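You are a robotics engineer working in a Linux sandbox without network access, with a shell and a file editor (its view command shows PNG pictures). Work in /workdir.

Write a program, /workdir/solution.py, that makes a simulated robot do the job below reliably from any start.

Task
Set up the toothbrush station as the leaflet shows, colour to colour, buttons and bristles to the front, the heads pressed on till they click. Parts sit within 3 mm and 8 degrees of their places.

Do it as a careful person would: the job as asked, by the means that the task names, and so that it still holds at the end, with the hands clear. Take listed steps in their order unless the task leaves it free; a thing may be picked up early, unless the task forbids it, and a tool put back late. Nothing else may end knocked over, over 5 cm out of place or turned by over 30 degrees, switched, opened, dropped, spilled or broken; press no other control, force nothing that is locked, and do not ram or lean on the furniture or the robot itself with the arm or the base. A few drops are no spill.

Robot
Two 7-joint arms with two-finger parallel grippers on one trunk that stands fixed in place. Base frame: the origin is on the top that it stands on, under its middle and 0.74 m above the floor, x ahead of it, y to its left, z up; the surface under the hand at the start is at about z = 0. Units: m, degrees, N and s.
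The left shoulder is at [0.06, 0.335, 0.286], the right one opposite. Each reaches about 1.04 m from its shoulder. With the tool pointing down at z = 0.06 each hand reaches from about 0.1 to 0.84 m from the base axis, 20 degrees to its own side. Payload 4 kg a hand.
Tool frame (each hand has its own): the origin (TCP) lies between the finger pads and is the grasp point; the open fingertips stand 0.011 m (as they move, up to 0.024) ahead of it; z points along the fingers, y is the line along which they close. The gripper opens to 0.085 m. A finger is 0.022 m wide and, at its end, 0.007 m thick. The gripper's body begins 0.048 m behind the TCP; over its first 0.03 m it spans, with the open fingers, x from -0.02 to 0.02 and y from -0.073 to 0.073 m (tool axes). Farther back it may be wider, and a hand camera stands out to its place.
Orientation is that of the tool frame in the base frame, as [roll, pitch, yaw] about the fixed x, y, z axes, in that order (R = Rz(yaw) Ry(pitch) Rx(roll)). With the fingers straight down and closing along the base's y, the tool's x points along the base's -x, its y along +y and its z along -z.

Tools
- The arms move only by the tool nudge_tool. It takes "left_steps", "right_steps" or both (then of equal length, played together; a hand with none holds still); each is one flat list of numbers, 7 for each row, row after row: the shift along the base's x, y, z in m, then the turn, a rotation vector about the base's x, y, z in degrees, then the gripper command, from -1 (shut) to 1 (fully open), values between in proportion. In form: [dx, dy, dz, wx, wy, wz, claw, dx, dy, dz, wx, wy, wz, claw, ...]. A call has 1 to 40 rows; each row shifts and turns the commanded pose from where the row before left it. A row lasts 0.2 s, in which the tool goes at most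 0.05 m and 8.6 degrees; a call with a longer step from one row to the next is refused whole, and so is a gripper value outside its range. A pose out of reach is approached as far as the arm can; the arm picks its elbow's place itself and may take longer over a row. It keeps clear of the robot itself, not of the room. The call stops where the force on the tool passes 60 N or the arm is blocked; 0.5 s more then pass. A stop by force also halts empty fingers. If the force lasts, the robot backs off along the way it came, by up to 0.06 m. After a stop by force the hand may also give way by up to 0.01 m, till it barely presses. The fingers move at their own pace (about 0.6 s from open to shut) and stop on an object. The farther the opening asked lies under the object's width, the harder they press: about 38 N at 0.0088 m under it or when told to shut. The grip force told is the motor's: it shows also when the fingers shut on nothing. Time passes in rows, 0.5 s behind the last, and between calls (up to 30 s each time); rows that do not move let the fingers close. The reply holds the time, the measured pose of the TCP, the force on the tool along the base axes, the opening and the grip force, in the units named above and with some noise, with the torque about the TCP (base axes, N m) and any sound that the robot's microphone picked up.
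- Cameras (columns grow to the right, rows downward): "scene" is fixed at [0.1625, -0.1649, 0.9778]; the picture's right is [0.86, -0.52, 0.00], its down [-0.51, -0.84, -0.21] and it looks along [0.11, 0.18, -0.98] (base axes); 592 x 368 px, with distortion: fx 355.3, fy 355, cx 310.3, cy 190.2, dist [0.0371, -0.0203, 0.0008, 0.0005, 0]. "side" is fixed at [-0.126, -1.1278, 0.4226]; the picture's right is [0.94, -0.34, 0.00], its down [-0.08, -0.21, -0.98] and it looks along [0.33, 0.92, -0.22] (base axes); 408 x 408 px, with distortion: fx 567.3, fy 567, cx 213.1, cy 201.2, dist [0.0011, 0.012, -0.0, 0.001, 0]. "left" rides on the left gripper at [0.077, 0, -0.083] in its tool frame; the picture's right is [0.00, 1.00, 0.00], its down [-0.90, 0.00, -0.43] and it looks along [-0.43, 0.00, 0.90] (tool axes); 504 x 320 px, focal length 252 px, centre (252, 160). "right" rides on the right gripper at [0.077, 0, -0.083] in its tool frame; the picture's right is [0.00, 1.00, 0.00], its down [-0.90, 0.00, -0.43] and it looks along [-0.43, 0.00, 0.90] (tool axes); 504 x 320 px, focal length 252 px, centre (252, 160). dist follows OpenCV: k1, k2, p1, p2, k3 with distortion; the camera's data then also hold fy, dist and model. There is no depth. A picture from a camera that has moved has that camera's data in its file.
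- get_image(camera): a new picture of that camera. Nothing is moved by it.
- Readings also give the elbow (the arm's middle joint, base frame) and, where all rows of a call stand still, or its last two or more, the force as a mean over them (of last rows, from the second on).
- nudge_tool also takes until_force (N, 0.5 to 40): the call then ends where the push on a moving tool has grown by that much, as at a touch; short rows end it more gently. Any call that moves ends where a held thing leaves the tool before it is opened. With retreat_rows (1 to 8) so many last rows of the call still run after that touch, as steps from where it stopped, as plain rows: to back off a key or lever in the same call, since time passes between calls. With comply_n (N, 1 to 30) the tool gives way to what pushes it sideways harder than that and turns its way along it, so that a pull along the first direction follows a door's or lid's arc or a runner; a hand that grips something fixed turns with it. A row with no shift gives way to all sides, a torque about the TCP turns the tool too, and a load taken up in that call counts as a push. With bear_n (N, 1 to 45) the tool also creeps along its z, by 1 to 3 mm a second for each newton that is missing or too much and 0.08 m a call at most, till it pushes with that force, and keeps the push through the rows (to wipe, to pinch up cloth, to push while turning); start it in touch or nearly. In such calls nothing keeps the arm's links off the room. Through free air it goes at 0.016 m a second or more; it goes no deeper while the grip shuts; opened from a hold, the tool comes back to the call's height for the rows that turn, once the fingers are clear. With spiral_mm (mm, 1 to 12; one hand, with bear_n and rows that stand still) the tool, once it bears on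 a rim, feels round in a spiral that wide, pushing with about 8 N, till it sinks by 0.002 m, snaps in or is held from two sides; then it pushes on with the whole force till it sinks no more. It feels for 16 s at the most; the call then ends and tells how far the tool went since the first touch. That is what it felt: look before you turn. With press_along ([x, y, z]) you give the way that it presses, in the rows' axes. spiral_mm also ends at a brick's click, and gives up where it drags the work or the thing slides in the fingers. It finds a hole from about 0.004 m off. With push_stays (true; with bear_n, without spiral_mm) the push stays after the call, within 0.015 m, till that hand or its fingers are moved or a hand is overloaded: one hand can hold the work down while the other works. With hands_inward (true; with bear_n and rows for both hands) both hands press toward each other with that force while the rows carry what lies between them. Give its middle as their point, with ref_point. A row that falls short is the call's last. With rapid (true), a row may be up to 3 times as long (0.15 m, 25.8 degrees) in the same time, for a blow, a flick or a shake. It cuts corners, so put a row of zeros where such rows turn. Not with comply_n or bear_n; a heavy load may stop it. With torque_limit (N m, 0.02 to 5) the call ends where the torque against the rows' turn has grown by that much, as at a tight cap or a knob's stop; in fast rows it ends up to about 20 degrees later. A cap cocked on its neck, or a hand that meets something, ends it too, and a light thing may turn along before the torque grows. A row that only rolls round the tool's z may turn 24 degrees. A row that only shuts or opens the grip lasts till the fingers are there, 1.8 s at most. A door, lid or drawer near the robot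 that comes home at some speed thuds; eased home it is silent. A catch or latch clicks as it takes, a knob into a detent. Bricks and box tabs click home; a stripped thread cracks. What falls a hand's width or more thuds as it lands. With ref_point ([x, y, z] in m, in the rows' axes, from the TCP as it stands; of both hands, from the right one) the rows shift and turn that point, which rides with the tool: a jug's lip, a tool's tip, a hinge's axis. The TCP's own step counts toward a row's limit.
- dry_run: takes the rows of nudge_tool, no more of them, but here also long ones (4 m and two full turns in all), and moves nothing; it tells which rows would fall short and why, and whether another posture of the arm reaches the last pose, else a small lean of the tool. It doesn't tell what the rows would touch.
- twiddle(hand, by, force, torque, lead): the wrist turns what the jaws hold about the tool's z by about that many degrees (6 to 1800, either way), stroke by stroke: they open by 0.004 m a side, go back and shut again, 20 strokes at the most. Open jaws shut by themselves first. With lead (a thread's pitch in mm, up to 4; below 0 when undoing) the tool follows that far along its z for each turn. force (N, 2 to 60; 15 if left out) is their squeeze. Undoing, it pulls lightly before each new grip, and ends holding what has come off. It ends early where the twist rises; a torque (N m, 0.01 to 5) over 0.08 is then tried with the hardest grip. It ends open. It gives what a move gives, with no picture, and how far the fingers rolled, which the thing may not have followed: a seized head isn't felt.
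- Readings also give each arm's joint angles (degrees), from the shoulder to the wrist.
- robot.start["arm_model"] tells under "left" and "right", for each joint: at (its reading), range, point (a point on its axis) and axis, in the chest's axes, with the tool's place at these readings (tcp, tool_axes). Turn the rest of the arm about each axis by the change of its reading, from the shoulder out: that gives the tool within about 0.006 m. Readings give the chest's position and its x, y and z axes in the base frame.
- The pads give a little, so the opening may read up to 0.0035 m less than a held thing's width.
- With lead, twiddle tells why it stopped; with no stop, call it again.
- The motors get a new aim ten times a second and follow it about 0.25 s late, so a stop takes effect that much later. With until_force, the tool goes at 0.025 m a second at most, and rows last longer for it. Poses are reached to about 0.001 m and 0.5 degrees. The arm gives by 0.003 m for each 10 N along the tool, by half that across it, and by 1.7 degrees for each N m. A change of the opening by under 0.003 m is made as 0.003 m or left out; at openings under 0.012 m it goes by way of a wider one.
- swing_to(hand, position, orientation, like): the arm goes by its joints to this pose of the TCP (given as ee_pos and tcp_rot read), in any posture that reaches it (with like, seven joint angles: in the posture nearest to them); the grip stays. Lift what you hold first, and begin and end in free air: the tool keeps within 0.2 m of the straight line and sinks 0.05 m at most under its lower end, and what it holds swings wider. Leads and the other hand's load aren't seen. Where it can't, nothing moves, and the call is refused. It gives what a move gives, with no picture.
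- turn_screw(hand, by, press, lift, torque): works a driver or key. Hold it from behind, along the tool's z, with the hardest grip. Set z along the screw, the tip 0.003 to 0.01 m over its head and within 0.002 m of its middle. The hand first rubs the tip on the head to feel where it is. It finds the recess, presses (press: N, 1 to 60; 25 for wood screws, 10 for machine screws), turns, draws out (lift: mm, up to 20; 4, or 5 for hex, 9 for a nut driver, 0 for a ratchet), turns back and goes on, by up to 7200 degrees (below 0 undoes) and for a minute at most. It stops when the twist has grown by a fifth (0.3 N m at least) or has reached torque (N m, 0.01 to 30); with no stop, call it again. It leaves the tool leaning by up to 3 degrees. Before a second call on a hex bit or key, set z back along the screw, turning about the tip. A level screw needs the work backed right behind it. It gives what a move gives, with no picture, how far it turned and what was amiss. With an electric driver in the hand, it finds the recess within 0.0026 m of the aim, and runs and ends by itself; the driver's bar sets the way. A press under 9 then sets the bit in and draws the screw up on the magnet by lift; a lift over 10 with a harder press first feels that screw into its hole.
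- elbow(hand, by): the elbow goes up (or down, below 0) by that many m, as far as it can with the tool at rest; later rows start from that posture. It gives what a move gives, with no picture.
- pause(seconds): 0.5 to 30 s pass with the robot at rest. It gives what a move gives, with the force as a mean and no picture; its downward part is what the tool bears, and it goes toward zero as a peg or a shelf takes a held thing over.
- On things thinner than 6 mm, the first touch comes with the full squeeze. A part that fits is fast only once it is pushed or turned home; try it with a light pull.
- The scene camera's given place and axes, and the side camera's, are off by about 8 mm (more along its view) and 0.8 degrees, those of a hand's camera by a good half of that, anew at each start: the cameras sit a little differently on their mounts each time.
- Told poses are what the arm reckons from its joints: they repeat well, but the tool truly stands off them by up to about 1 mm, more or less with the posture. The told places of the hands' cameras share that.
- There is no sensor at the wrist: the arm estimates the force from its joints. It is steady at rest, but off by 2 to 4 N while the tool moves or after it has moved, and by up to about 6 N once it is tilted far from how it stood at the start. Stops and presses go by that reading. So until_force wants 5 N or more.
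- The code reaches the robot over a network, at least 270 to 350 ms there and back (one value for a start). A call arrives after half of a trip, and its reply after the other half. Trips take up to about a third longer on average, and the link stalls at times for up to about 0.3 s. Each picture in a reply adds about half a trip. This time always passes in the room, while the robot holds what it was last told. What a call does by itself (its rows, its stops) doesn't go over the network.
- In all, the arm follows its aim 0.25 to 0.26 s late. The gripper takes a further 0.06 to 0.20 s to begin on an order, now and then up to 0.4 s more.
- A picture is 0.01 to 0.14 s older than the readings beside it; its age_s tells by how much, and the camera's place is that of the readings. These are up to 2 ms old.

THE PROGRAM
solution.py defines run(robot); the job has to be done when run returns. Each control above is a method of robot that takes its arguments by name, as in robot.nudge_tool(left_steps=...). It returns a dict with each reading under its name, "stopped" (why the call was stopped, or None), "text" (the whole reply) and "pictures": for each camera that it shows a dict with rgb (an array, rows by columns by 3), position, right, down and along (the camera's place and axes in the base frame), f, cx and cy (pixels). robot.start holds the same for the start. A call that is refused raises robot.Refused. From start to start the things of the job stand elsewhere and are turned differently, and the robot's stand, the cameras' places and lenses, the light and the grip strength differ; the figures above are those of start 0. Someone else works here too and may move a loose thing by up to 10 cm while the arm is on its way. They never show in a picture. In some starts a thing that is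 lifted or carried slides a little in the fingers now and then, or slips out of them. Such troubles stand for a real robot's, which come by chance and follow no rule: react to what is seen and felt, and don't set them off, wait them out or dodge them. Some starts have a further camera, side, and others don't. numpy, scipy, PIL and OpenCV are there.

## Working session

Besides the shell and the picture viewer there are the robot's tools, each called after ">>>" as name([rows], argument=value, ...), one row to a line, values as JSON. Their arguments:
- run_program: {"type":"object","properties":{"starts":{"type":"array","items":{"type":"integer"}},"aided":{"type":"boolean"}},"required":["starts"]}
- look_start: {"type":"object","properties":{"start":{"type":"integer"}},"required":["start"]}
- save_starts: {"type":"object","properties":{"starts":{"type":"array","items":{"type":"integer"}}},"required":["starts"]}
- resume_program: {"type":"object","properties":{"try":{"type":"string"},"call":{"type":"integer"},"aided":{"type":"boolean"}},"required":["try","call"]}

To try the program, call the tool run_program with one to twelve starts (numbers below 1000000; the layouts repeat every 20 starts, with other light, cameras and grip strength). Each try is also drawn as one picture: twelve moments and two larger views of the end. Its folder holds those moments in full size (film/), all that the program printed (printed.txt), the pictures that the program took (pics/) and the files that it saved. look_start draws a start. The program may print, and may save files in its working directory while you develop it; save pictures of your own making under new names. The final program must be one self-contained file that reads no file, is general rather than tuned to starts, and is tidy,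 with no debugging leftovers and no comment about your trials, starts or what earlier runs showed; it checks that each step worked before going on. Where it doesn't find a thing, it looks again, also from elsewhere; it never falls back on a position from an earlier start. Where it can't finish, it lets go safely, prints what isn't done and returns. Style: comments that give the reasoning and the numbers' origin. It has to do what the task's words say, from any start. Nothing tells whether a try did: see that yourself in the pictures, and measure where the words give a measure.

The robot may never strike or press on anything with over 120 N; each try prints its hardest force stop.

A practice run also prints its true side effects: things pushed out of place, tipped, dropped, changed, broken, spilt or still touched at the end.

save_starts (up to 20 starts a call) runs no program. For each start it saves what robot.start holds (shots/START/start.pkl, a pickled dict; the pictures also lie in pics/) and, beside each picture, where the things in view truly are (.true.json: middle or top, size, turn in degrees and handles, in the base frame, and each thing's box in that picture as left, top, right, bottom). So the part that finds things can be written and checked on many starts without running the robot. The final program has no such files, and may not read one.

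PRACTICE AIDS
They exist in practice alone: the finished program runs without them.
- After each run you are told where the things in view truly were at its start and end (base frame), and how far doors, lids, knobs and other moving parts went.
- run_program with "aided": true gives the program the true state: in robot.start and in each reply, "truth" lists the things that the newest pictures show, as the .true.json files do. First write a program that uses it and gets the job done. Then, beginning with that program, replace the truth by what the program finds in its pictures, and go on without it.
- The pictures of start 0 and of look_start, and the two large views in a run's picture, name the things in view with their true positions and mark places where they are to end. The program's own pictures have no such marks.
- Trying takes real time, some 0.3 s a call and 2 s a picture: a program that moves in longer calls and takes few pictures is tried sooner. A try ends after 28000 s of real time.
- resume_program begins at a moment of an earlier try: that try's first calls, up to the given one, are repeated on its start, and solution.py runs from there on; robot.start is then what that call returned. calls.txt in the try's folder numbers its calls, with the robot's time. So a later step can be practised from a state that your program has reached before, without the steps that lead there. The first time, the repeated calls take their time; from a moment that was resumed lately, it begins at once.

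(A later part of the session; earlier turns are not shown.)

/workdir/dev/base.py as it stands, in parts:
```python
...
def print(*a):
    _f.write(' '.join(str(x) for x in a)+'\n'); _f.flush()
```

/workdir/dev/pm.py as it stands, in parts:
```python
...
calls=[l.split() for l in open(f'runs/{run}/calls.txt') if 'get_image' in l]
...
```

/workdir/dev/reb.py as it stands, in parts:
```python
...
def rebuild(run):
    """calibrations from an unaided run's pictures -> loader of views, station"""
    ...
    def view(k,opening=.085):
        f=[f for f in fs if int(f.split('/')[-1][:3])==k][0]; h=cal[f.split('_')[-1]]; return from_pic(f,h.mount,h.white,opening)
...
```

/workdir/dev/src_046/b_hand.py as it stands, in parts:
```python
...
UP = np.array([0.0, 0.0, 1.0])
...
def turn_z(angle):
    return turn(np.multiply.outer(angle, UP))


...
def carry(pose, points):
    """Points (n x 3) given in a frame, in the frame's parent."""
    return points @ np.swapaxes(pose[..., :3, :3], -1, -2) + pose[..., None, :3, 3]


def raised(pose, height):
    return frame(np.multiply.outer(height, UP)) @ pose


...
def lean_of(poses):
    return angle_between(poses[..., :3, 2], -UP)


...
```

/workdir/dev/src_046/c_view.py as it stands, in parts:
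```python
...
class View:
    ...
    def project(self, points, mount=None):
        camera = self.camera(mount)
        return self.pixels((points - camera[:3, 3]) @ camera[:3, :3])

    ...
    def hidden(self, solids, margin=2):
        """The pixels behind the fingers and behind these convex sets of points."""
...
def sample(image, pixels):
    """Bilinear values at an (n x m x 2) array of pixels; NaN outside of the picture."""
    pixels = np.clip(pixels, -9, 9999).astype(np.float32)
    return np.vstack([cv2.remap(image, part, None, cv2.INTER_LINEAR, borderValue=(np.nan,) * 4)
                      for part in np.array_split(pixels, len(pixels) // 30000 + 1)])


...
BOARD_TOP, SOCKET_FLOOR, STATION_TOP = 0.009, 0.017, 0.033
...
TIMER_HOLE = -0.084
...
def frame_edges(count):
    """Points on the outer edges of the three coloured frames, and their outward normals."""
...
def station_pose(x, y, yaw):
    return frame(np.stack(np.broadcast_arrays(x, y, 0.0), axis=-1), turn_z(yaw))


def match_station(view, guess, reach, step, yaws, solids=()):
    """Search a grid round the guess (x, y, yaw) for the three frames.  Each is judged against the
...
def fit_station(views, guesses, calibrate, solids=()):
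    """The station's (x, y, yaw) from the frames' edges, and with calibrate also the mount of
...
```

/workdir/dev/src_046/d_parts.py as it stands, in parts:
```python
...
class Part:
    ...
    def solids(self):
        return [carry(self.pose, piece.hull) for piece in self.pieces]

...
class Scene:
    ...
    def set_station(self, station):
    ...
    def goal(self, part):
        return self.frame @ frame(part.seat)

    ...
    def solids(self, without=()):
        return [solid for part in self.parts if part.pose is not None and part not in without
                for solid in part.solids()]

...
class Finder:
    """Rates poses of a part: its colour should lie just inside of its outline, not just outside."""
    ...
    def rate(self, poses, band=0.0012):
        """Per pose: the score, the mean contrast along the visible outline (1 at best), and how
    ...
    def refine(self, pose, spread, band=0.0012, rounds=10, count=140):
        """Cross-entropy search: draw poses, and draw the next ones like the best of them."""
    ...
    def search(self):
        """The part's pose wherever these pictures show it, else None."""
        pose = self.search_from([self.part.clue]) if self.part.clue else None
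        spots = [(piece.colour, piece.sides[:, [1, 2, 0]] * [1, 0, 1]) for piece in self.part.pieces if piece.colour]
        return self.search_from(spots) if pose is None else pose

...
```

View /workdir/dev/m.png

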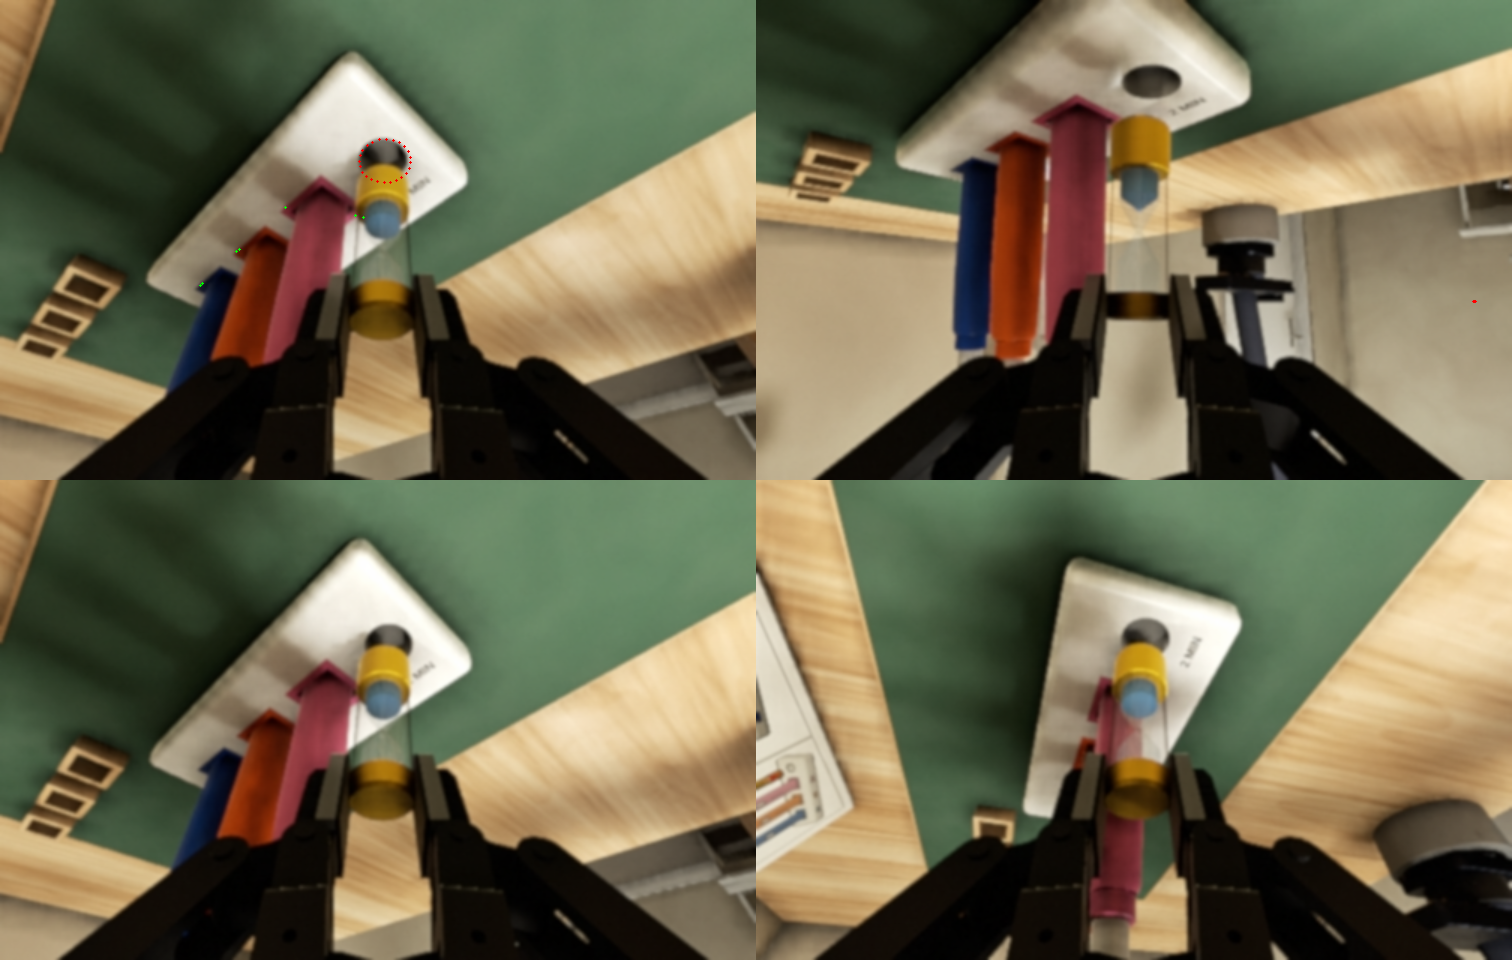

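```bash
cd /workdir && python3 - <<'E'
import glob,re
d='runs/047_start1133'
fs=[f.split('/')[-1][:-5] for f in sorted(glob.glob(d+'/pics/*.json')) if not re.search('000_|true',f)]
L=[l.split() for l in open(d+'/calls.txt') if l[0].isdigit()]
i=0; last=0; out=[]
for l in L:
    t=float(l[1]); s=''
    if l[3]=='get_image': s=fs[i] if i<len(fs) else '?'; i+=1
    if int(l[0])>=258: out.append(f"{l[0]}:{t-last:.1f}{'['+s+']' if s else ''}{'' if l[3] in('nudge_tool','get_image') else l[3]}")
    last=t
print(' '.join(out)); print(i,len(fs))
E
head -3 runs/047_start1133/calls.txt; cat dev/pm.py
```

```text
258:9.2 259:2.8 260:0.4[302_right] 261:1.9 262:3.6 263:1.4 264:1.5 265:2.9 266:1.6 267:0.4[310_right] 268:4.6 269:1.3 270:0.4[313_right] 271:5.0 272:5.2 273:4.7 274:0.4[317_right] 275:4.0 276:1.7 277:9.3 278:5.5 279:0.5[323_right] 280:1.9 281:2.2 282:17.5 283:9.3 284:4.9 285:3.0 286:1.5 287:1.4 288:6.2 289:1.7 290:0.3[335_right] 291:5.3 292:1.5 293:1.3 294:0.3[339_right] 295:5.0 296:1.2 297:0.4[343_right] 298:5.6 299:1.3 300:0.4[346_right] 301:7.0 302:4.0 303:0.3[349_right] 304:3.6 305:1.7 306:4.2 307:0.4[353_right] 308:2.1 309:2.0 310:6.9 311:1.6 312:1.5 313:2.9 314:1.6 315:0.4[362_right] 316:4.5 317:1.4 318:0.4[365_right] 319:5.2 320:4.8 321:2.6 322:0.4[369_right] 323:3.8 324:1.1 325:1.5 326:9.2 327:2.9 328:0.3[375_right] 329:2.2 330:3.7 331:1.5 332:1.5 333:2.8 334:1.7 335:0.4[383_right] 336:4.4 337:1.2 338:0.4[386_right] 339:4.8 340:5.1 341:0.4[389_right] 342:3.8 343:1.7 344:8.1 345:2.4 346:0.4[394_right] 347:1.9 348:2.0 349:10.8 350:1.5 351:1.5 352:5.6 353:1.7 354:1.9 355:0.3[404_right] 356:5.9 357:1.3 358:0.4[407_right] 359:5.6 360:4.9 361:2.7 362:0.4[411_right] 363:3.9 364:1.5 365:9.1 366:3.2 367:0.3[417_right] 368:2.1 369:3.9 370:8.0 371:1.7 372:2.3 373:2.4 374:1.7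 375:0.4[425_right] 376:5.2 377:1.2 378:0.4[428_right] 379:4.0 380:1.2 381:0.5[431_right] 382:4.8 383:1.3 384:0.4[434_right] 385:8.3 386:5.0 387:0.4[438_right] 388:3.5 389:1.1 390:1.7 391:3.2 392:0.4[443_right] 393:2.0 394:1.9 395:11.4 396:1.5 397:1.4 398:3.1 399:1.8 400:0.4[451_right] 401:4.4 402:1.3 403:0.4[454_right] 404:5.0 405:4.9 406:2.2 407:0.3[459_right] 408:4.1 409:1.1 410:1.5 411:9.4 412:1.9 413:0.3[465_right] 414:2.0 415:3.0 416:1.4 417:1.5 418:2.7 419:1.8 420:0.4[472_right] 421:4.5 422:1.2 423:0.4[475_right] 424:4.4 425:6.2 426:0.3[478_right] 427:3.8 428:1.7 429:8.6 430:2.0elbow 431:1.6 432:0.4[485_right] 433:2.0 434:1.9 435:17.6 436:9.2 437:3.0 438:2.0 439:1.5 440:3.7 441:1.8 442:0.4[495_right] 443:5.1 444:1.6 445:1.3 446:0.4[499_right] 447:5.0 448:1.4 449:0.3[502_right] 450:6.0 451:1.6 452:1.3 453:0.4[507_right] 454:10.7 455:5.6 456:3.3 457:0.6[511_right] 458:3.6 459:1.0 460:1.7 461:5.2 462:1.5 463:1.9 464:2.1 465:2.1 466:0.4[520_right] 467:5.3 468:1.3 469:0.4[523_right] 470:4.8 471:1.3 472:0.4[526_right] 473:5.2 474:1.9 475:1.3 476:0.4[531_right] 477:14.0 478:1.5 479:5.0 480:0.4[535_left] 481:3.9 482:2.2 483:3.0 484:1.7 485:0.5[540_left] 486:4.3 487:1.9 488:1.3 489:0.3[544_left] 490:4.3 491:2.5 492:2.4 493:2.0
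110 110
1 1.7 s nudge_tool
2 4.7 s swing_to
3 13.6 s swing_to
import sys,glob,cv2,numpy as np
run,a,b=sys.argv[1],int(sys.argv[2]),int(sys.argv[3]); out=sys.argv[4] if len(sys.argv)>4 else 'dev/m.png'
calls=[l.split() for l in open(f'runs/{run}/calls.txt') if 'get_image' in l]
fs=sorted(f for f in glob.glob(f'runs/{run}/pics/*.png') if '000_' not in f)[-len(calls):]; ims=[]
for f,c in zip(fs,calls):
    if a<=int(c[0])<=b:
        im=cv2.imread(f); cv2.putText(im,f"call {c[0]} {f.split('/')[-1][:5]}",(4,18),0,.6,(0,255,255),2); ims.append(im)
while len(ims)%4: ims.append(ims[0]*0)
cv2.imwrite(out,np.vstack([np.hstack(ims[i:i+4]) for i in range(0,len(ims),4)])); print(len(ims))
```

```bash
cd /workdir && cat > dev/seq.py <<'E'
import glob,re,sys
d,a,b='runs/'+sys.argv[1],int(sys.argv[2]),int(sys.argv[3])
fs=[f.split('/')[-1][:-5] for f in sorted(glob.glob(d+'/pics/*.json')) if not re.search('000_|true',f)]
L=[l.split() for l in open(d+'/calls.txt') if l[0].isdigit()]
i=0; last=0; out=[]
for l in L:
    t=float(l[1]); s=''
    if l[3]=='get_image': s=fs[i] if i<len(fs) else '?'; i+=1
    if a<=int(l[0])<=b: out.append(f"{l[0]}:{t-last:.1f}{'['+s+']' if s else ''}{'' if l[3] in('nudge_tool','get_image') else l[3]}")
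    last=t
print(' '.join(out))
E
python3 dev/seq.py 047_start1133 222 260; echo; python3 dev/seq.py 046_start1110 215 330; ls runs | tr '\n' ' '; cat dev/t29.py; cat dev/p2.sh
```

```text
222:4.8 223:1.4 224:1.5 225:5.4 226:1.8 227:0.4[266_right] 228:5.4 229:3.9 230:1.3 231:0.4[271_right] 232:6.0 233:4.2 234:0.3[274_right] 235:3.5 236:1.2 237:1.6 238:5.4 239:0.3[279_right] 240:2.1 241:2.2 242:18.7 243:1.9 244:1.5 245:3.3 246:1.7 247:0.4[288_right] 248:4.4 249:1.2 250:0.4[292_right] 251:5.0 252:4.9 253:3.0 254:0.4[296_right] 255:4.6 256:1.1 257:1.7 258:9.2 259:2.8 260:0.4[302_right]

215:0.5[253_left] 216:3.6 217:2.5 218:0.4[256_left] 219:3.5 220:1.7 221:6.1 222:0.3[261_left] 223:1.5 224:2.8 225:4.5 226:1.5 227:1.5 228:3.7 229:4.9 230:1.8 231:1.3 232:0.4[271_right] 233:4.8 234:1.3 235:0.3[274_right] 236:3.7 237:3.5 238:0.4[278_right] 239:3.4 240:1.7 241:8.4 242:0.4[282_right] 243:1.5 244:2.8 245:5.1 246:1.6 247:1.7 248:4.7 249:1.7 250:0.4[291_right] 251:4.9 252:1.9 253:1.3 254:0.4[295_right] 255:4.3 256:4.5 257:0.4[298_right] 258:3.8 259:1.7 260:8.4 261:3.7 262:0.4[304_right] 263:1.9 264:2.2 265:17.5 266:9.3 267:4.9 268:3.4 269:1.5 270:1.4 271:5.3 272:1.7 273:0.4[316_right] 274:5.2 275:1.4 276:1.3 277:0.3[320_right] 278:4.8 279:1.3 280:0.6[323_right] 281:5.6 282:1.3 283:0.4[326_right] 284:8.8 285:5.2 286:3.1 287:0.3[331_right] 288:3.6 289:1.7 290:3.9 291:0.3[335_right] 292:2.1 293:3.5 294:1.5 295:1.5 296:2.7 297:1.6 298:0.4[342_right] 299:5.8 300:4.6 301:1.3 302:0.3[347_right] 303:4.6 304:1.3 305:0.4[350_right] 306:5.3 307:1.7 308:1.2 309:0.5[354_right] 310:6.1
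002_start1 003_start0 004_start0 005_start0 006_start1 007_start12 008_start13 008_start15 008_start16 008_start32 008_start4 008_start9 009_start13 010_start13 011_start10 011_start12 011_start19 011_start26 011_start3 011_start31 011_start7 011_start8 012_start3 013_start0 014_start0 014_start10 014_start3 014_start8 015_start3 016_start3 016_start8 017_start62 018_start3 019_start42 019_start46 019_start47 019_start50 019_start51 019_start59 020_start10 021_start25 021_start30 021_start37 021_start38 021_start39 021_start66 022_start30 023_start21 023_start33 023_start44 023_start55 030_start259 030_start55 031_start236 031_start318 032_start209 032_start236 032_start305 032_start55 033_start247 033_start253 033_start304 033_start317 033_start33 033_start55 034_start33 035_start33 036_start33 037_start78 037_start85 037_start86 037_start90 038_start1002 038_start1007 038_start1011 038_start1017 038_start1019 039_start1025 039_start1026 039_start1030 039_start1031 040_start1040 040_start1043 040_start1054 040_start1058 040_start1067 040_start1069 041_start1081 041_start1082 041_start1084 041_start1088 041_start1092 041_start1093 041_start1095 041_start1096 041_start1097 041_start1099 042_start1088 043_start1095 044_start1 045_start1088 046_start1102 046_start1103 046_start1106 046_start1107 046_start1108 046_start1110 046_start1111 046_start1115 046_start1117 046_start1119 047_start1120 047_start1121 047_start1124 047_start1125 047_start1129 047_start1132 047_start1133 047_start1134 047_start1136 047_start1138 exec(open('/workdir/dev/t12.py').read().split("if __name__")[0])
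def err(s): return 999 if s=='NONE' else np.abs(np.array(s[1:s.index(']')].split(),float)).max()
mode=sys.argv[2]; n=0; cnt=0
for d in sorted(sum([glob.glob('/workdir/runs/'+g) for g in sys.argv[3:]],[]))[int(sys.argv[1])::2]:
    name=d.split('/')[-1][4:]; T0=all_truth(int(d.split('start')[1]))
    if not os.path.exists(d+'/keep.pkl'): continue
    if mode=='first':
        l=[x for x in open(d+'/log.txt') if 'bearings' in x][0]; st,ml,wl,mr,wr=[np.array(x.split(),float) for x in re.findall(r'\[([^\]]*)\]',l)]
        fs=[f[:-5] for f in sorted(glob.glob(d+'/pics/*.json')) if not re.search('000_|true',f)][:12]
        V=[from_pic(fs[i],*((mr/1e3,wr) if i<6 else (ml/1e3,wl)),.085) for i in (0,1,2,4,6,7,8,10)]; sc=Scene(); sc.set_station(st)
        for p in sc.parts:
            F=Finder(sc,p,V); p.pose=F.search(); s=desc(p,p.pose,F,T0); cnt+=1
            if err(s)>2.5 or 'timer' in p.name: print(name,p.name,s,flush=True)
        continue
    for i,k in enumerate(k for k in pickle.load(open(d+'/keep.pkl','rb')) if k['kind']=='find'):
        sc,p=scene_of(k); V=[unpack(v) for v in k['views']]; cnt+=1
        if mode=='find':
            F=Finder(sc,p,V); s=desc(p,F.find(k['starts']),F,k['truth']); m=re.search(r't(\d+)/(\d+)',s)
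            if err(s)>1.8 or 'timer' in p.name or min(abs(int(m[1])-int(m[2])),abs(180-int(m[1])-int(m[2])))>4: print(name,i,p.name,s,flush=True)
        elif i%3==0:
            for q in (sc.rings[i//3%3],sc.heads[i//3%3],sc.timer):
                known=q.pose; F=Finder(sc,q,V); r=F.search()
                if r is not None and (known is None or np.linalg.norm(r[:3,3]-known[:3,3])>.012): print(name,i,q.name,(r[:3,3]*1e3).round(),desc(q,r,F,T0),flush=True)
print('of',cnt)
#!/bin/bash
# run a script twice in parallel with 0 / 1 as first argument
cd /workdir; s=$1; shift
(OMP_NUM_THREADS=1 python3 dev/$s 0 "$@" > /tmp/a0 2>&1 & OMP_NUM_THREADS=1 python3 dev/$s 1 "$@" > /tmp/a1 2>&1; wait); cat /tmp/a0 /tmp/a1
```

```bash
cd /workdir && cat > dev/t59.py <<'E'
exec(open('/workdir/dev/reb.py').read())
np.set_printoptions(precision=2,suppress=True,linewidth=200)
import io,contextlib
def rim_edges(view,c,R,solids=(),n=48):
    normals=turn_z(np.arange(n)*360/n)[:,:,0]; points=np.r_[c,STATION_TOP]+R*normals
    at,outside,beside=(view.project(points+.001*s) for s in (0,normals,np.cross(normals,UP)))
    across=(beside-at)[:,::-1]*[1,-1]; across*=(np.sign(np.sum(across*(outside-at),axis=1))/np.linalg.norm(across,axis=1))[:,None]
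    level=view.rgb/view.hand.white; w=(level.min(axis=2)-.7*level.max(axis=2)).astype(np.float32); w[view.hidden(solids)]=np.nan
    o=np.arange(-3.75,3.8,.25); pr=sample(w,at[:,None]+o[:,None]*across[:,None]); rise,o=np.nan_to_num(pr[:,6:]-pr[:,:-6]),o[3:-3]
    peak=rise.max(axis=1,keepdims=True); wt=np.clip(rise-.6*peak,0,None)*(abs(o-o[rise.argmax(axis=1),None])<1.6); sh=wt@o/(wt.sum(axis=1)+1e-9)
    ok=(peak[:,0]>TH)&np.isfinite(pr).all(axis=1)
    return normals[ok],(at+sh[:,None]*across)[ok],across[ok],peak[ok,0]
TH=.035
def fit_hole(v,c,solids=(),R=None):
    u=np.r_[c,R or .013]
    for _ in range(3):
        n,at,ac,pk=rim_edges(v,u[:2],u[2],solids)
        if len(n)<6: return u*np.nan,len(n),0
        f=lambda u:np.r_[np.sum((v.project(np.r_[u[:2],STATION_TOP]+u[2]*n)-at)*ac,axis=1),(u[2]-(R or .013))*(1e4 if R else 10)]
        u=least_squares(f,u,loss='soft_l1',f_scale=.4,x_scale=1e-3).x
    return u,len(n),np.median(pk)
if __name__=='__main__':
  for d in sorted(glob.glob('/workdir/runs/04[67]_*'))[int(sys.argv[1])::2]:
    run=d.split('/')[-1]
    with contextlib.redirect_stdout(io.StringIO()): view,S,sc,T=rebuild(run)
    fs=[int(f.split('/')[-1][:3]) for f in sorted(glob.glob(d+'/pics/*.json')) if not re.search('000_|true',f)]
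    c=(station_pose(*S)@np.r_[0,TIMER_HOLE,0,1])[:2]; out=[]
    for k in fs[2:6]+fs[8:12]:
        u,n,pk=fit_hole(view(k),c); out.append(np.r_[(u-np.r_[c,0])*1e3,n,pk])
    out=np.array(out); print(run,np.nanmedian(out,axis=0),np.nanstd(out[:,:3],axis=0))
E
dev/p2.sh t59.py
```

```text
046_start1102 [ 0.04  0.09 12.16 48.    0.14] [0.39 0.28 0.37]
046_start1106 [-0.06  0.12 12.25 48.    0.19] [0.19 0.36 0.13]
046_start1108 [ 0.    0.1  12.01 48.    0.16] [0.25 0.49 0.19]
046_start1111 [ 0.04  0.04 12.09 48.    0.16] [0.28 0.64 0.21]
046_start1117 [-0.06  0.02 11.94 48.    0.17] [0.24 0.23 0.31]
047_start1120 [-0.02  0.08 11.89 48.    0.15] [0.29 0.39 0.24]
047_start1124 [-0.   -0.02 12.15 48.    0.15] [0.25 0.42 0.19]
047_start1129 [-0.13 -0.11 11.96 48.    0.17] [0.31 0.35 0.27]
047_start1133 [ 0.02  0.1  11.75 48.    0.13] [0.35 0.31 0.5 ]
047_start1136 [-0.03 -0.23 12.26 48.    0.18] [0.21 0.5  0.15]
046_start1103 [-0.05  0.11 12.24 48.    0.19] [0.28 0.3  0.15]
046_start1107 [-0.08  0.12 12.25 48.    0.19] [0.41 0.37 0.18]
046_start1110 [-0.04  0.01 12.14 48.    0.16] [0.2  0.34 0.57]
046_start1115 [ 0.01  0.04 12.03 48.    0.15] [0.15 0.44 0.18]
046_start1119 [-0.01 -0.04 12.07 48.    0.15] [0.86 0.37 0.26]
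047_start1121 [-0.02 -0.06 11.96 48.    0.12] [0.55 0.3  0.28]
047_start1125 [-0.07  0.16 11.89 48.    0.12] [0.51 0.47 0.32]
047_start1132 [ 0.02  0.06 11.97 48.    0.16] [0.45 0.46 0.23]
047_start1134 [-0.04  0.35 12.06 48.    0.17] [0.32 0.48 0.42]
047_start1138 [-0.12  0.03 11.84 48.    0.14] [0.25 0.7  0.34]
```

```bash
cd /workdir && cat > dev/t60.py <<'E'
exec(open('/workdir/dev/t59.py').read().split("if __name__=='__main__':")[0])
for d in sorted(glob.glob('/workdir/runs/04[0167]_*'))[int(sys.argv[1])::2]:
    run=d.split('/')[-1]
    try:
        with contextlib.redirect_stdout(io.StringIO()): view,S,sc,T=rebuild(run)
    except Exception as e: print(run,'fail',e); continue
    fs=[int(f.split('/')[-1][:3]) for f in sorted(glob.glob(d+'/pics/*.json')) if not re.search('000_|true',f)]
    L=[l.split() for l in open(d+'/calls.txt') if l[0].isdigit()]; ts=np.array([float(l[1]) for l in L]); gi=[i for i,l in enumerate(L) if l[3]=='get_image']
    sc.station=None; sc.set_station(S)
    for p in sc.parts[:9]: p.pose=sc.goal(p)
    p=sc.timer; g=sc.goal(p); c=g[:2,3]
    for k,i in list(zip(fs,gi))[30:]:
        v=view(k,.0235); t=v.tool[:3,3]
        if np.linalg.norm(t[:2]-c)>.02 or not .1<t[2]<.15: continue
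        F=Finder(sc,p,[v]); q=F.refine(raised(g,.036),np.array([.002,.002,0,2,2,0,0]),.002,8); q=F.refine(q,np.array([.001,.001,0,1,1,0,0]))
        r=F.rate(q[None])
        if r[1][0]<.3: continue
        p.pose=q; u,n,pk=fit_hole(v,c,sc.solids(),.0122); p.pose=None
        sco,gs=match_station(v,S,.006,.001,(-2,0,2),sc.solids()); st,cnt=fit_station([v],[gs],False,sc.solids())
        base=carry(q,np.array([[0,0,-.038],[0,0,.034]]))[:,:2]
        print(run[4:],k,'lean%3.0f'%lean_of(v.tool),'hole',(u[:2]-c)*1e3,n,'base',(base[0]-c)*1e3,'cap',(base[1]-c)*1e3,'c%.2f'%r[1][0],'st',cnt,((station_pose(*st)@np.r_[0,TIMER_HOLE,0,1])[:2]-c)*1e3 if cnt>=25 else '','dur',np.diff(ts[i:i+4]).round(1))
E
dev/p2.sh t60.py
```

```text
start1040 281 lean 20 hole [ 0.36 -0.15] 30 base [0.35 2.57] cap [ 1.17 -0.56] c0.72 st 4  dur [2.  3.7 1.5]
start1054 277 lean 25 hole [-0.11 -0.14] 31 base [-1.8   1.41] cap [-0.13 -0.27] c0.79 st 0  dur [2.1 3.6 1.4]
start1067 301 lean 50 hole [ 0.18 -1.18] 15 base [-0.97  3.48] cap [-1.09 -0.44] c0.65 st 0  dur [1.4 2.4 3.1]
start1081 285 lean 20 hole [0.01 0.36] 25 base [-1.56 -1.39] cap [ 2.45 -1.49] c0.60 st 0  dur [1.8 2.1 4.9]
start1092 276 lean 20 hole [0.17 0.17] 25 base [-1.1  -2.79] cap [ 3.   -1.35] c0.60 st 0  dur [1.7 2.  3.8]
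start1095 320 lean 15 hole [-0.53 -0.11] 28 base [1.37 2.21] cap [ 0.04 -1.5 ] c0.73 st 5  dur [1.9 3.7 1.4]
start1097 391 lean 55 hole [-0.24 -0.26] 31 base [-0.17  3.24] cap [-2.71 -0.41] c0.87 st 5  dur [2.2 3.4 2. ]
start1102 286 lean 50 hole [nan nan] 0 base [-0.73  2.1 ] cap [ 0.13 -2.8 ] c0.49 st 0  dur [1.7 3.6 1.4]
start1108 305 lean 55 hole [-0.73 -0.4 ] 35 base [-1.1   2.84] cap [-0.42 -3.62] c0.64 st 1  dur [1.7 3.3 1.4]
start1111 303 lean 55 hole [ 1.11 -1.44] 37 base [-0.47  1.71] cap [-9.77  2.66] c0.84 st 6  dur [1.8 3.4 1.4]
start1117 342 lean 50 hole [nan nan] 0 base [-1.93  0.46] cap [ 0.34 -0.38] c0.55 st 0  dur [2.  3.4 1.5]
start1120 280 lean 20 hole [ 0.41 -0.74] 29 base [-0.    0.66] cap [ 1.76 -1.67] c0.67 st 0  dur [ 2.   2.  18.6]
start1124 306 lean 20 hole [0.02 0.72] 26 base [0.33 0.95] cap [ 3.74 -0.1 ] c0.81 st 10  dur [2.1 3.7 1.4]
start1129 305 lean 10 hole [ 1.03 -0.01] 22 base [-3.59 -3.19] cap [ 2.97 -1.83] c0.46 st 20  dur [1.5 3.8 1.5]
start1133 279 lean 20 hole [ 0.04 -0.71] 27 base [-1.31 -1.44] cap [ 0.69 -1.69] c0.56 st 7  dur [ 2.1  2.2 18.7]
start1133 296 lean 19 hole [0.22 0.03] 23 base [-7.44 -5.59] cap [8.7  3.53] c0.86 st 11  dur [4.6 1.1 1.7]
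start1133 353 lean 20 hole [-3.7   0.03] 24 base [-1.43 -0.49] cap [ 0.96 -0.97] c0.57 st 0  dur [2.1 2.  6.9]
start1133 369 lean 20 hole [nan nan] 0 base [-0.49 -0.67] cap [4.94 0.57] c0.33 st 3  dur [3.8 1.1 1.5]
start1133 375 lean 25 hole [-3.48 -0.2 ] 48 base [ 8.84 39.83] cap [-4.62  7.55] c0.78 st 6  dur [2.2 3.7 1.5]
start1133 394 lean 45 hole [-1.81  1.12] 17 base [-4.03  8.78] cap [0.55 2.19] c0.87 st 0  dur [ 1.9  2.  10.8]
start1133 411 lean 18 hole [nan nan] 0 base [-0.08 -0.17] cap [4.21 2.37] c0.40 st 6  dur [3.9 1.5 9.1]
start1133 443 lean 20 hole [-3.49 -0.2 ] 27 base [-0.67  1.12] cap [-4.09  0.68] c0.57 st 0  dur [ 2.   1.9 11.4]
start1133 465 lean 20 hole [-3.57 -0.06] 38 base [ 1.56 14.22] cap [1.76 1.84] c0.31 st 5  dur [2.  3.  1.4]
start1136 277 lean 10 hole [0.54 0.29] 25 base [-4.95 -3.27] cap [ 1.62 -1.87] c0.52 st 19  dur [1.5 3.6 1.5]
start1043 317 lean 25 hole [0.13 0.16] 22 base [ 5.42 -1.45] cap [ 3.84 -2.62] c0.70 st 0  dur [2.  1.9 7.5]
start1058 307 lean 20 hole [0.67 0.72] 27 base [0.03 0.67] cap [ 2.21 -0.36] c0.67 st 0  dur [2.4 1.1 3.4]
start1069 308 lean 20 hole [ 1.22 -0.4 ] 31 base [-1.39  2.67] cap [ 1.47 -0.82] c0.68 st 0  dur [2.  2.1 4. ]
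start1082 289 lean 50 hole [nan nan] 0 base [-2.48  1.25] cap [0.78 2.5 ] c0.59 st 0  dur [1.5 3.7 1.4]
start1088 459 lean 50 hole [-0.08 -0.35] 42 base [-1.21 -1.27] cap [ 8.13 -6.56] c0.62 st 8  dur [1.9 3.8 1.6]
start1093 284 lean 15 hole [1.68 0.05] 30 base [-2.78 -0.27] cap [-0.19 -1.02] c0.70 st 11  dur [2.  3.3 1.4]
start1096 282 lean 10 hole [0.34 0.13] 22 base [-3.62 -5.48] cap [0.23 0.51] c0.44 st 19  dur [1.4 3.6 1.4]
start1099 345 lean 20 hole [ 0.43 -0.36] 30 base [-4.06 -0.34] cap [-0.98  2.59] c0.76 st 7  dur [1.7 3.8 1.4]
start1103 324 lean 25 hole [-0.24  0.08] 32 base [-2.91  1.49] cap [ 1.1  -0.15] c0.75 st 0  dur [1.9 3.7 1.6]
start1107 308 lean 50 hole [nan nan] 0 base [0.15 1.65] cap [ 5.21 -1.4 ] c0.82 st 0  dur [1.6 2.1 6.7]
start1110 335 lean 15 hole [0.39 0.2 ] 25 base [-1.    0.01] cap [ 1.02 -1.37] c0.59 st 6  dur [2.1 3.5 1.5]
start1115 278 lean 15 hole [0.11 0.01] 22 base [0.65 1.83] cap [ 0.22 -4.41] c0.77 st 0  dur [1.7 2.2 3.2]
start1119 319 lean 20 hole [-0.2  -0.32] 23 base [2.34 0.07] cap [ 4.73 -0.68] c0.73 st 3  dur [2.  2.2 6.8]
start1121 284 lean 20 hole [ 1.46 -0.44] 27 base [-0.21  0.49] cap [ 3.38 -0.44] c0.64 st 5  dur [2.  3.5 1.4]
start1125 307 lean 25 hole [0.48 0.35] 32 base [-1.31  1.23] cap [ 1.36 -0.68] c0.62 st 6  dur [2.  3.7 1.5]
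start1132 287 lean 20 hole [ 0.77 -0.51] 29 base [-0.91 -0.03] cap [ 3.05 -1.63] c0.64 st 2  dur [1.8 3.7 1.5]
start1134 317 lean 25 hole [ 0.82 -0.06] 31 base [0.52 1.89] cap [2.91 0.84] c0.66 st 2  dur [1.9 3.6 1.4]
start1138 338 lean 20 hole [ 0.45 -1.31] 28 base [0.45 1.4 ] cap [ 1.62 -0.65] c0.61 st 5  dur [2.  3.7 1.4]
```

```bash
cd /workdir && cat > dev/t61.py <<'E'
exec(open('/workdir/dev/t59.py').read().split("if __name__=='__main__':")[0])
strict=measure_edges
def relaxed(view, station, solids=()):
    points, normals = (a.reshape(-1, 3) for a in frame_edges(9))
    pose = station_pose(*station)
    at, outside, beside = (view.project(carry(pose, points + 0.001 * shift))
                           for shift in (0, normals, np.cross(normals, UP)))
    across = (beside - at)[:, ::-1] * [1, -1]
    across *= (np.sign(np.sum(across * (outside - at), axis=1)) / np.linalg.norm(across, axis=1))[:, None]
    level = view.rgb / view.hand.white
    whiteness = (level.min(axis=2) - 0.7 * level.max(axis=2)).astype(np.float32)
    offsets = np.arange(-3.75, 3.8, 0.25)
    line=at[:, None] + offsets[:, None] * across[:, None]
    profile = sample(whiteness, line)
    clear=sample(view.hidden(solids).astype(np.float32), line[:,15:]).max(axis=1)==0
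    rise, offsets = np.nan_to_num(profile[:, 6:] - profile[:, :-6]), offsets[3:-3]
    peak = rise.max(axis=1, keepdims=True)
    weight = np.clip(rise - 0.6 * peak, 0, None) * (abs(offsets - offsets[rise.argmax(axis=1), None]) < 1.6)
    shift = weight @ offsets / (weight.sum(axis=1) + 1e-9)
    found = (peak[:, 0] > 0.07) & np.isfinite(profile).all(axis=1) & clear
    return points[found], (at + shift[:, None] * across)[found], across[found]
R=[]
for d in sorted(glob.glob('/workdir/runs/04[67]_*'))[int(sys.argv[1])::2]:
    run=d.split('/')[-1]; measure_edges=strict
    with contextlib.redirect_stdout(io.StringIO()): view,S,sc,T=rebuild(run)
    fs=[int(f.split('/')[-1][:3]) for f in sorted(glob.glob(d+'/pics/*.json')) if not re.search('000_|true',f)]
    L=[l.split() for l in open(d+'/calls.txt') if l[0].isdigit()]; ts=np.array([float(l[1]) for l in L]); gi=[i for i,l in enumerate(L) if l[3]=='get_image']
    sc.station=None; sc.set_station(S); n=0
    for p in sc.parts: p.pose=None
    for k,i in list(zip(fs,gi))[12:]:
        if n==10: break
        p=sc.parts[n]; g=sc.goal(p); v=view(k,p.holds[0].width); t=v.tool[:3,3]; dur=np.diff(ts[i:i+5]).round(1)
        z=g[2,3]+p.entry+.02+{0:.04,1:0,2:.022,3:.034}[n//3]
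        if np.linalg.norm(t[:2]-g[:2,3])>.018 or abs(t[2]-z)>.025: continue
        p.pose=raised(g,p.entry+.02); so=sc.solids(); out=[]
        sco,gs=match_station(v,S,.006,.001,(-2,0,2),so)
        for measure_edges in (strict,relaxed):
            st,cnt=fit_station([v],[gs],False,so); e=((station_pose(*st)@np.r_[p.seat,1])[:2]-g[:2,3])*1e3
            out.append(f'{cnt:3d} {e[0]:5.1f} {e[1]:5.1f}' if cnt>=10 else f'{cnt:3d}'+' '*12)
        print(run[9:],n,k,'s%.2f'%sco,' | '.join(out),dur); p.pose=g; n+=1
E
dev/p2.sh t61.py > /tmp/o61; sort -s -k2,2n /tmp/o61 | awk '$2>=2' | cut -c1-90
```

```text
1102 2 124 s0.51  27   0.5   0.2 |  57   0.5   0.3 [1.4 3.1 1.4 1.8]
1106 2 130 s0.50  25  -0.1   0.2 |  47  -0.2   0.2 [1.6 3.8 1.7 1.9]
1108 2 127 s0.46  26  -0.1   0.2 |  51  -0.1   0.2 [1.4 3.6 1.4 1.8]
1111 2 124 s0.45  26  -0.2  -0.9 |  48  -0.3  -0.7 [1.5 3.3 1.4 2. ]
1117 2 125 s0.50  24   0.0  -0.3 |  55   0.0  -0.3 [1.4 3.9 1.4 1.9]
1120 2 126 s0.46  24  -0.2  -0.2 |  45  -0.2  -0.2 [1.4 3.5 1.4 1.7]
1124 2 146 s0.48  23  -0.1  -0.7 |  52  -0.1  -0.6 [1.6 3.7 1.5 1.8]
1129 2 148 s0.49  25   0.2   0.0 |  53   0.2   0.0 [1.5 3.8 1.5 1.8]
1133 2 123 s0.46  22  -0.6   0.4 |  47  -0.6   0.4 [1.6 3.6 1.5 1.9]
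1136 2 120 s0.50  24  -0.1   0.4 |  52  -0.2   0.4 [1.6 3.7 1.5 2. ]
1103 2 129 s0.49  24   0.3   0.0 |  50   0.2   0.1 [1.5 3.4 1.6 1.8]
1107 2 118 s0.50  26   0.4   0.4 |  49   0.4   0.4 [1.4 3.7 1.4 1.8]
1110 2 122 s0.50  24  -0.0  -0.1 |  48  -0.0  -0.1 [1.8 3.5 1.4 1.9]
1115 2 121 s0.51  25  -0.2   0.5 |  52  -0.2   0.5 [1.6 1.1 3.7 1.5]
1119 2 128 s0.52  25   0.7   0.1 |  55   0.7   0.0 [1.6 3.8 1.5 1.9]
1121 2 123 s0.48  25  -0.0   0.3 |  49   0.1   0.3 [1.5 3.7 1.6 1.9]
1125 2 149 s0.46  25  -0.4  -0.4 |  50  -0.4  -0.4 [1.6 1.  3.8 1.8]
1132 2 127 s0.45  23  -0.2  -0.9 |  49  -0.3  -0.8 [1.6 3.6 1.5 1.7]
1134 2 123 s0.50  24   0.2  -0.1 |  49   0.2  -0.1 [1.5 3.5 1.6 1.8]
1138 2 126 s0.53  22  -0.3   0.6 |  49  -0.3   0.7 [1.5 3.7 1.6 1.8]
1102 3 157 s0.64  14  -0.7  -0.7 |  61  -0.7  -0.5 [1.4 4.3 1.5 1.4]
1106 3 160 s0.65  14   0.5   0.1 |  55   0.4   0.2 [1.6 4.8 1.5 1.5]
1108 3 158 s0.58  13   0.7   0.2 |  48   0.3   0.1 [1.5 4.4 1.4 1.5]
1111 3 153 s0.49  15   0.8   0.1 |  46   0.7   0.2 [1.4 4.5 1.6 1.4]
1117 3 157 s0.45   6             |  29  -0.0  -0.2 [1.5 4.5 1.4 1.4]
1120 3 154 s0.46   5             |  30  -0.0   0.2 [1.4 4.6 1.3 1.4]
1124 3 179 s0.24   9             |  22   0.5  -0.5 [1.8 4.5 1.6 1.5]
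1129 3 177 s0.49  11   0.6  -0.5 |  34   0.5  -0.5 [1.6 4.4 1.6 1.5]
1133 3 152 s0.41   5             |  28   0.2   0.5 [1.5 4.6 1.4 1.6]
1136 3 150 s0.40   7             |  26  -0.0   0.3 [1.5 4.7 1.5 1.4]
1103 3 184 s0.43   5             |  26  -0.2   0.0 [1.4 4.5 1.4 1.5]
1107 3 149 s0.66  14   0.1  -0.5 |  51  -0.0  -0.4 [1.6 4.5 1.4 1.4]
1110 3 156 s0.21  12  -0.2   0.2 |  21  -0.2   0.2 [2.  4.6 1.7 1.5]
1115 3 153 s0.51  24   0.2   0.8 |  47   0.3   0.8 [1.5 4.6 1.6 1.5]
1121 3 154 s0.47   9             |  37   1.0   0.1 [1.6 4.2 1.5 1.4]
1125 3 181 s0.44  12   0.3  -0.4 |  43   0.3  -0.4 [1.6 4.2 1.4 1.7]
1132 3 157 s0.48   5             |  28  -0.2  -0.6 [1.6 4.5 1.7 1.5]
1134 3 155 s0.50   9             |  31   0.1  -0.5 [1.6 4.8 1.4 1.4]
1138 3 154 s0.52   7             |  38  -0.3   0.6 [1.5 4.8 1.5 1.5]
1102 4 178 s0.59  10  -0.5  -0.3 |  44  -0.5  -0.2 [1.4 4.5 1.4 1.4]
1106 4 187 s0.58   7             |  49   0.1  -0.4 [1.6 4.1 1.5 1.5]
1108 4 179 s0.54   9             |  43   0.4  -0.2 [1.5 4.4 1.4 1.5]
1111 4 177 s0.49   9             |  43  -0.2  -0.6 [1.5 4.3 1.4 1.4]
1117 4 184 s0.33  10   0.4  -0.0 |  19   0.4  -0.1 [1.5 4.6 1.8 1.4]
1120 4 175 s0.60   9             |  47  -0.4   0.1 [1.4 4.4 1.4 1.3]
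1124 4 204 s0.56  14  -0.3   0.5 |  52  -0.4   0.6 [1.5 4.4 1.5 1.5]
1129 4 198 s0.59  10   0.5  -0.6 |  48   0.4  -0.2 [1.5 4.5 1.5 1.5]
1133 4 175 s0.51   8             |  48  -0.5   0.2 [1.6 4.8 1.5 1.4]
1136 4 172 s0.58  12  -0.1  -0.0 |  45  -0.0   0.2 [1.5 4.4 1.4 1.6]
1103 4 204 s0.51   8             |  58  -0.2  -0.4 [1.4 4.3 1.4 1.4]
1107 4 173 s0.58  13   0.7   0.3 |  51   0.7   0.4 [1.4 4.4 1.6 1.6]
1115 4 173 s0.58  18   0.5   0.5 |  49   0.5   0.5 [1.5 4.6 1.5 1.4]
1121 4 177 s0.52  13   0.8  -0.3 |  54   0.8  -0.3 [1.4 4.4 1.5 1.4]
1125 4 206 s0.58  15   0.1   0.1 |  48   0.2   0.3 [1.5 4.4 1.5 1.4]
1132 4 179 s0.49  10   0.5   0.1 |  47   0.7   0.4 [1.5 4.8 1.4 1.5]
1134 4 178 s0.54   9             |  58   0.1  -0.2 [1.4 4.6 1.4 1.4]
1138 4 179 s0.59  10   0.1  -0.8 |  51   0.2  -0.4 [1.5 4.5 1.5 1.6]
1102 5 199 s0.33  16   0.5   0.4 |  30   0.6   0.5 [1.4 4.7 1.4 1.4]
1106 5 211 s0.48  25   0.2   0.1 |  48   0.2   0.1 [1.5 4.7 1.5 1.5]
1108 5 201 s0.38  13   0.4   0.2 |  35   0.4   0.3 [1.4 4.7 1.5 1.4]
1111 5 198 s0.16   0             |  13  -0.1  -0.9 [1.7 4.5 1.4 1.4]
1117 5 230 s0.45  17   0.6  -0.4 |  35   0.5  -0.4 [1.5 4.3 1.6 1.4]
1120 5 197 s0.50  12   0.4  -0.4 |  48   0.2  -0.4 [1.5 4.5 1.4 1.3]
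1124 5 224 s0.52   5             |  42  -0.5  -0.0 [1.5 4.4 1.7 1.5]
1129 5 221 s0.50   8             |  45  -0.1   0.1 [1.5 4.6 1.5 1.5]
1133 5 194 s0.35  16  -0.1  -0.1 |  40  -0.2  -0.1 [1.6 4.7 1.5 1.5]
1136 5 193 s0.58  15  -0.3   0.2 |  49  -0.2   0.4 [1.6 4.6 1.5 1.6]
1103 5 236 s0.25  12   1.1  -0.0 |  19   1.2  -0.0 [1.5 4.4 1.4 1.5]
1107 5 195 s0.65  14   0.4   0.1 |  62   0.5   0.3 [1.4 4.3 1.4 1.5]
1115 5 195 s0.52  22  -0.1   0.8 |  43  -0.0   0.9 [1.7 4.7 1.5 1.5]
1121 5 200 s0.27  10   1.9   0.2 |  23   0.7   0.4 [1.5 4.5 1.5 1.4]
1125 5 226 s0.42   6             |  36   0.4  -0.0 [1.7 4.4 1.6 1.5]
1132 5 203 s0.44   8             |  39   0.2   0.4 [1.5 4.6 1.5 1.4]
1134 5 196 s0.58  14   0.2  -0.6 |  50  -0.0  -0.5 [1.5 4.5 1.4 1.4]
1138 5 200 s0.52   7             |  41  -0.3   0.6 [1.5 4.3 1.4 1.5]
1102 6 221 s0.48   4             |  44   0.6   0.3 [1.5 3.1 4.  1.4]
1106 6 233 s0.45   7             |  50   0.4  -0.3 [1.5 2.6 4.1 1.5]
1108 6 222 s0.47   6             |  43   0.4  -0.5 [1.5 3.1 3.8 1.4]
1111 6 219 s0.39   0             |  37  -0.3  -0.5 [1.4 2.3 4.4 1.5]
1117 6 251 s0.41   1             |  36   0.1  -0.3 [1.5 2.7 4.1 1.4]
1120 6 217 s0.46   3             |  47   0.6  -0.3 [1.5 2.9 3.6 1.4]
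1124 6 243 s0.45   6             |  36   0.1   0.3 [1.6 2.6 4.2 1.4]
1129 6 240 s0.41   7             |  44   0.3   0.2 [1.7 2.5 4.2 1.4]
1133 6 216 s0.42   6             |  37   0.6  -0.8 [1.6 2.7 4.5 1.7]
1136 6 213 s0.44   4             |  39   0.5  -0.2 [1.5 2.7 4.4 1.4]
1103 6 258 s0.50   3             |  38   0.0   0.4 [1.6 2.8 3.8 1.4]
1107 6 216 s0.45   0             |  43   0.3  -0.5 [1.5 3.  3.7 1.6]
1115 6 216 s0.41   0             |  37   0.3  -0.5 [1.6 2.6 4.5 1.5]
1121 6 221 s0.46   4             |  35  -0.2  -0.1 [1.5 2.6 4.6 1.5]
1125 6 244 s0.40   2             |  46   0.6   0.3 [1.5 2.8 3.8 1.4]
1132 6 222 s0.43   3             |  43   0.7   0.3 [1.5 2.5 4.3 1.5]
1134 6 217 s0.42   6             |  44   0.7   0.1 [1.5 2.7 4.2 1.4]
1138 6 277 s0.46   0             |  47   1.0  -0.6 [1.6 2.9 3.8 1.6]
1102 7 243 s0.47   5             |  45  -0.1  -0.6 [1.5 2.6 4.2 1.4]
1106 7 254 s0.50  10   0.3  -0.3 |  55   0.2  -0.1 [1.6 2.6 4.1 1.4]
1108 7 243 s0.56   6             |  62   0.3  -0.3 [1.4 2.9 3.8 1.4]
1111 7 240 s0.49   6             |  50   0.6   0.4 [1.4 2.6 4.6 1.6]
1117 7 272 s0.45   4             |  51   0.1   0.1 [1.4 3.  4.  1.6]
1120 7 239 s0.48   3             |  45   0.4  -0.5 [1.5 2.6 4.1 1.4]
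1124 7 265 s0.53   6             |  57   0.3   0.5 [1.6 2.8 4.7 1.5]
1129 7 261 s0.47   4             |  54   0.2   0.1 [1.7 2.7 4.4 1.5]
1133 7 237 s0.39   4             |  56   0.6  -0.4 [1.5 3.  4.1 1.4]
1136 7 236 s0.49   6             |  52   0.1   0.1 [1.5 2.8 4.2 1.5]
1103 7 281 s0.53   4             |  50  -0.1  -0.2 [1.4 2.5 4.6 1.5]
1107 7 237 s0.49   5             |  53   0.3  -0.4 [1.4 2.1 1.6 2.2]
1115 7 237 s0.46   4             |  53   0.2  -0.2 [1.5 2.7 4.4 1.4]
1121 7 243 s0.52   1             |  61   0.9  -0.3 [1.5 2.6 4.6 1.6]
1125 7 266 s0.48   8             |  57   0.5   0.3 [1.6 2.5 4.1 1.5]
1132 7 244 s0.46   4             |  50   0.4   0.5 [1.6 1.  2.6 4.5]
1134 7 259 s0.48  10   0.4  -0.3 |  49   0.4   0.1 [1.5 2.1 1.6 1.9]
1138 7 298 s0.50   6             |  62   0.8  -0.8 [1.5 3.  4.1 1.6]
1102 8 264 s0.37   4             |  40  -0.3  -0.6 [1.4 2.7 4.7 1.4]
1106 8 274 s0.50   6             |  48   0.1  -0.1 [1.6 2.6 4.  1.5]
1108 8 264 s0.48   6             |  52   0.1  -0.4 [1.5 2.6 4.4 1.7]
1111 8 261 s0.51   6             |  51   0.8   0.6 [1.4 1.  2.6 4.6]
1117 8 293 s0.45   3             |  44   0.1  -0.1 [1.5 2.5 4.4 1.6]
1120 8 259 s0.42   5             |  43   0.4  -0.3 [1.4 2.6 4.4 1.4]
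1124 8 285 s0.51   5             |  49   0.1   0.1 [1.6 2.6 4.9 1.5]
1129 8 282 s0.44   4             |  43  -0.4   0.4 [1.6 3.1 4.2 1.5]
1133 8 258 s0.36   6             |  51   0.8  -0.6 [1.6 2.7 4.8 1.4]
1136 8 258 s0.46   0             |  43  -0.1  -0.6 [1.5 3.1 4.5 1.5]
1103 8 303 s0.49   4             |  44   0.2   0.0 [1.4 1.1 3.  4.1]
1107 8 269 s0.48   4             |  46   0.1  -0.4 [1.5 2.9 4.2 1.6]
1115 8 258 s0.41   4             |  37   0.1  -0.5 [1.5 3.2 4.3 1.5]
1121 8 264 s0.48   4             |  52   0.6  -0.0 [1.5 1.  3.1 4.4]
1125 8 287 s0.45   6             |  53   0.7   0.4 [1.6 3.1 3.8 1.4]
1132 8 267 s0.52   2             |  55   0.7   0.9 [1.6 2.8 4.3 1.5]
1134 8 294 s0.42   3             |  49   0.2   0.0 [1.5 2.3 1.6 2.2]
1138 8 319 s0.40   0             |  43   0.4  -0.8 [1.5 2.6 4.9 1.4]
1102 9 286 s0.29   0             |   0             [1.7 3.6 1.4 1.4]
1117 9 342 s0.24   0             |  21 -430.5 53722.8 [2.  3.4 1.5 1.4]
1120 9 280 s0.20   0             |  13 -2097.8 373161.6 [ 2.   2.  18.6  1.8]
1124 9 306 s0.19   2             |   0             [2.1 3.7 1.4 1.4]
1129 9 305 s0.51  20   0.6  -0.2 |  47   1.0  -0.2 [1.5 3.8 1.5 1.6]
1133 9 279 s0.18   1             |   0             [ 2.1  2.2 18.7  1.9]
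1136 9 277 s0.49  19   0.0   0.2 |  41   0.3   0.2 [1.5 3.6 1.5 1.4]
1103 9 324 s0.10   0             |   0             [1.9 3.7 1.6 1.5]
1107 9 308 s0.33   0             |  23  -0.1  -0.3 [1.6 2.1 6.7 1.5]
1115 9 278 s0.04   0             |   0             [1.7 2.2 3.2 1.5]
1121 9 284 s0.20   4             |  10   2.3  -1.8 [2.  3.5 1.4 1.4]
1125 9 307 s0.17   3             |  12   0.7   0.1 [2.  3.7 1.5 1.5]
1132 9 287 s0.17   1             |   0             [1.8 3.7 1.5 1.5]
1134 9 317 s0.17   2             |   8             [1.9 3.6 1.4 1.4]
1138 9 338 s0.20   4             |   0             [2.  3.7 1.4 1.6]
```

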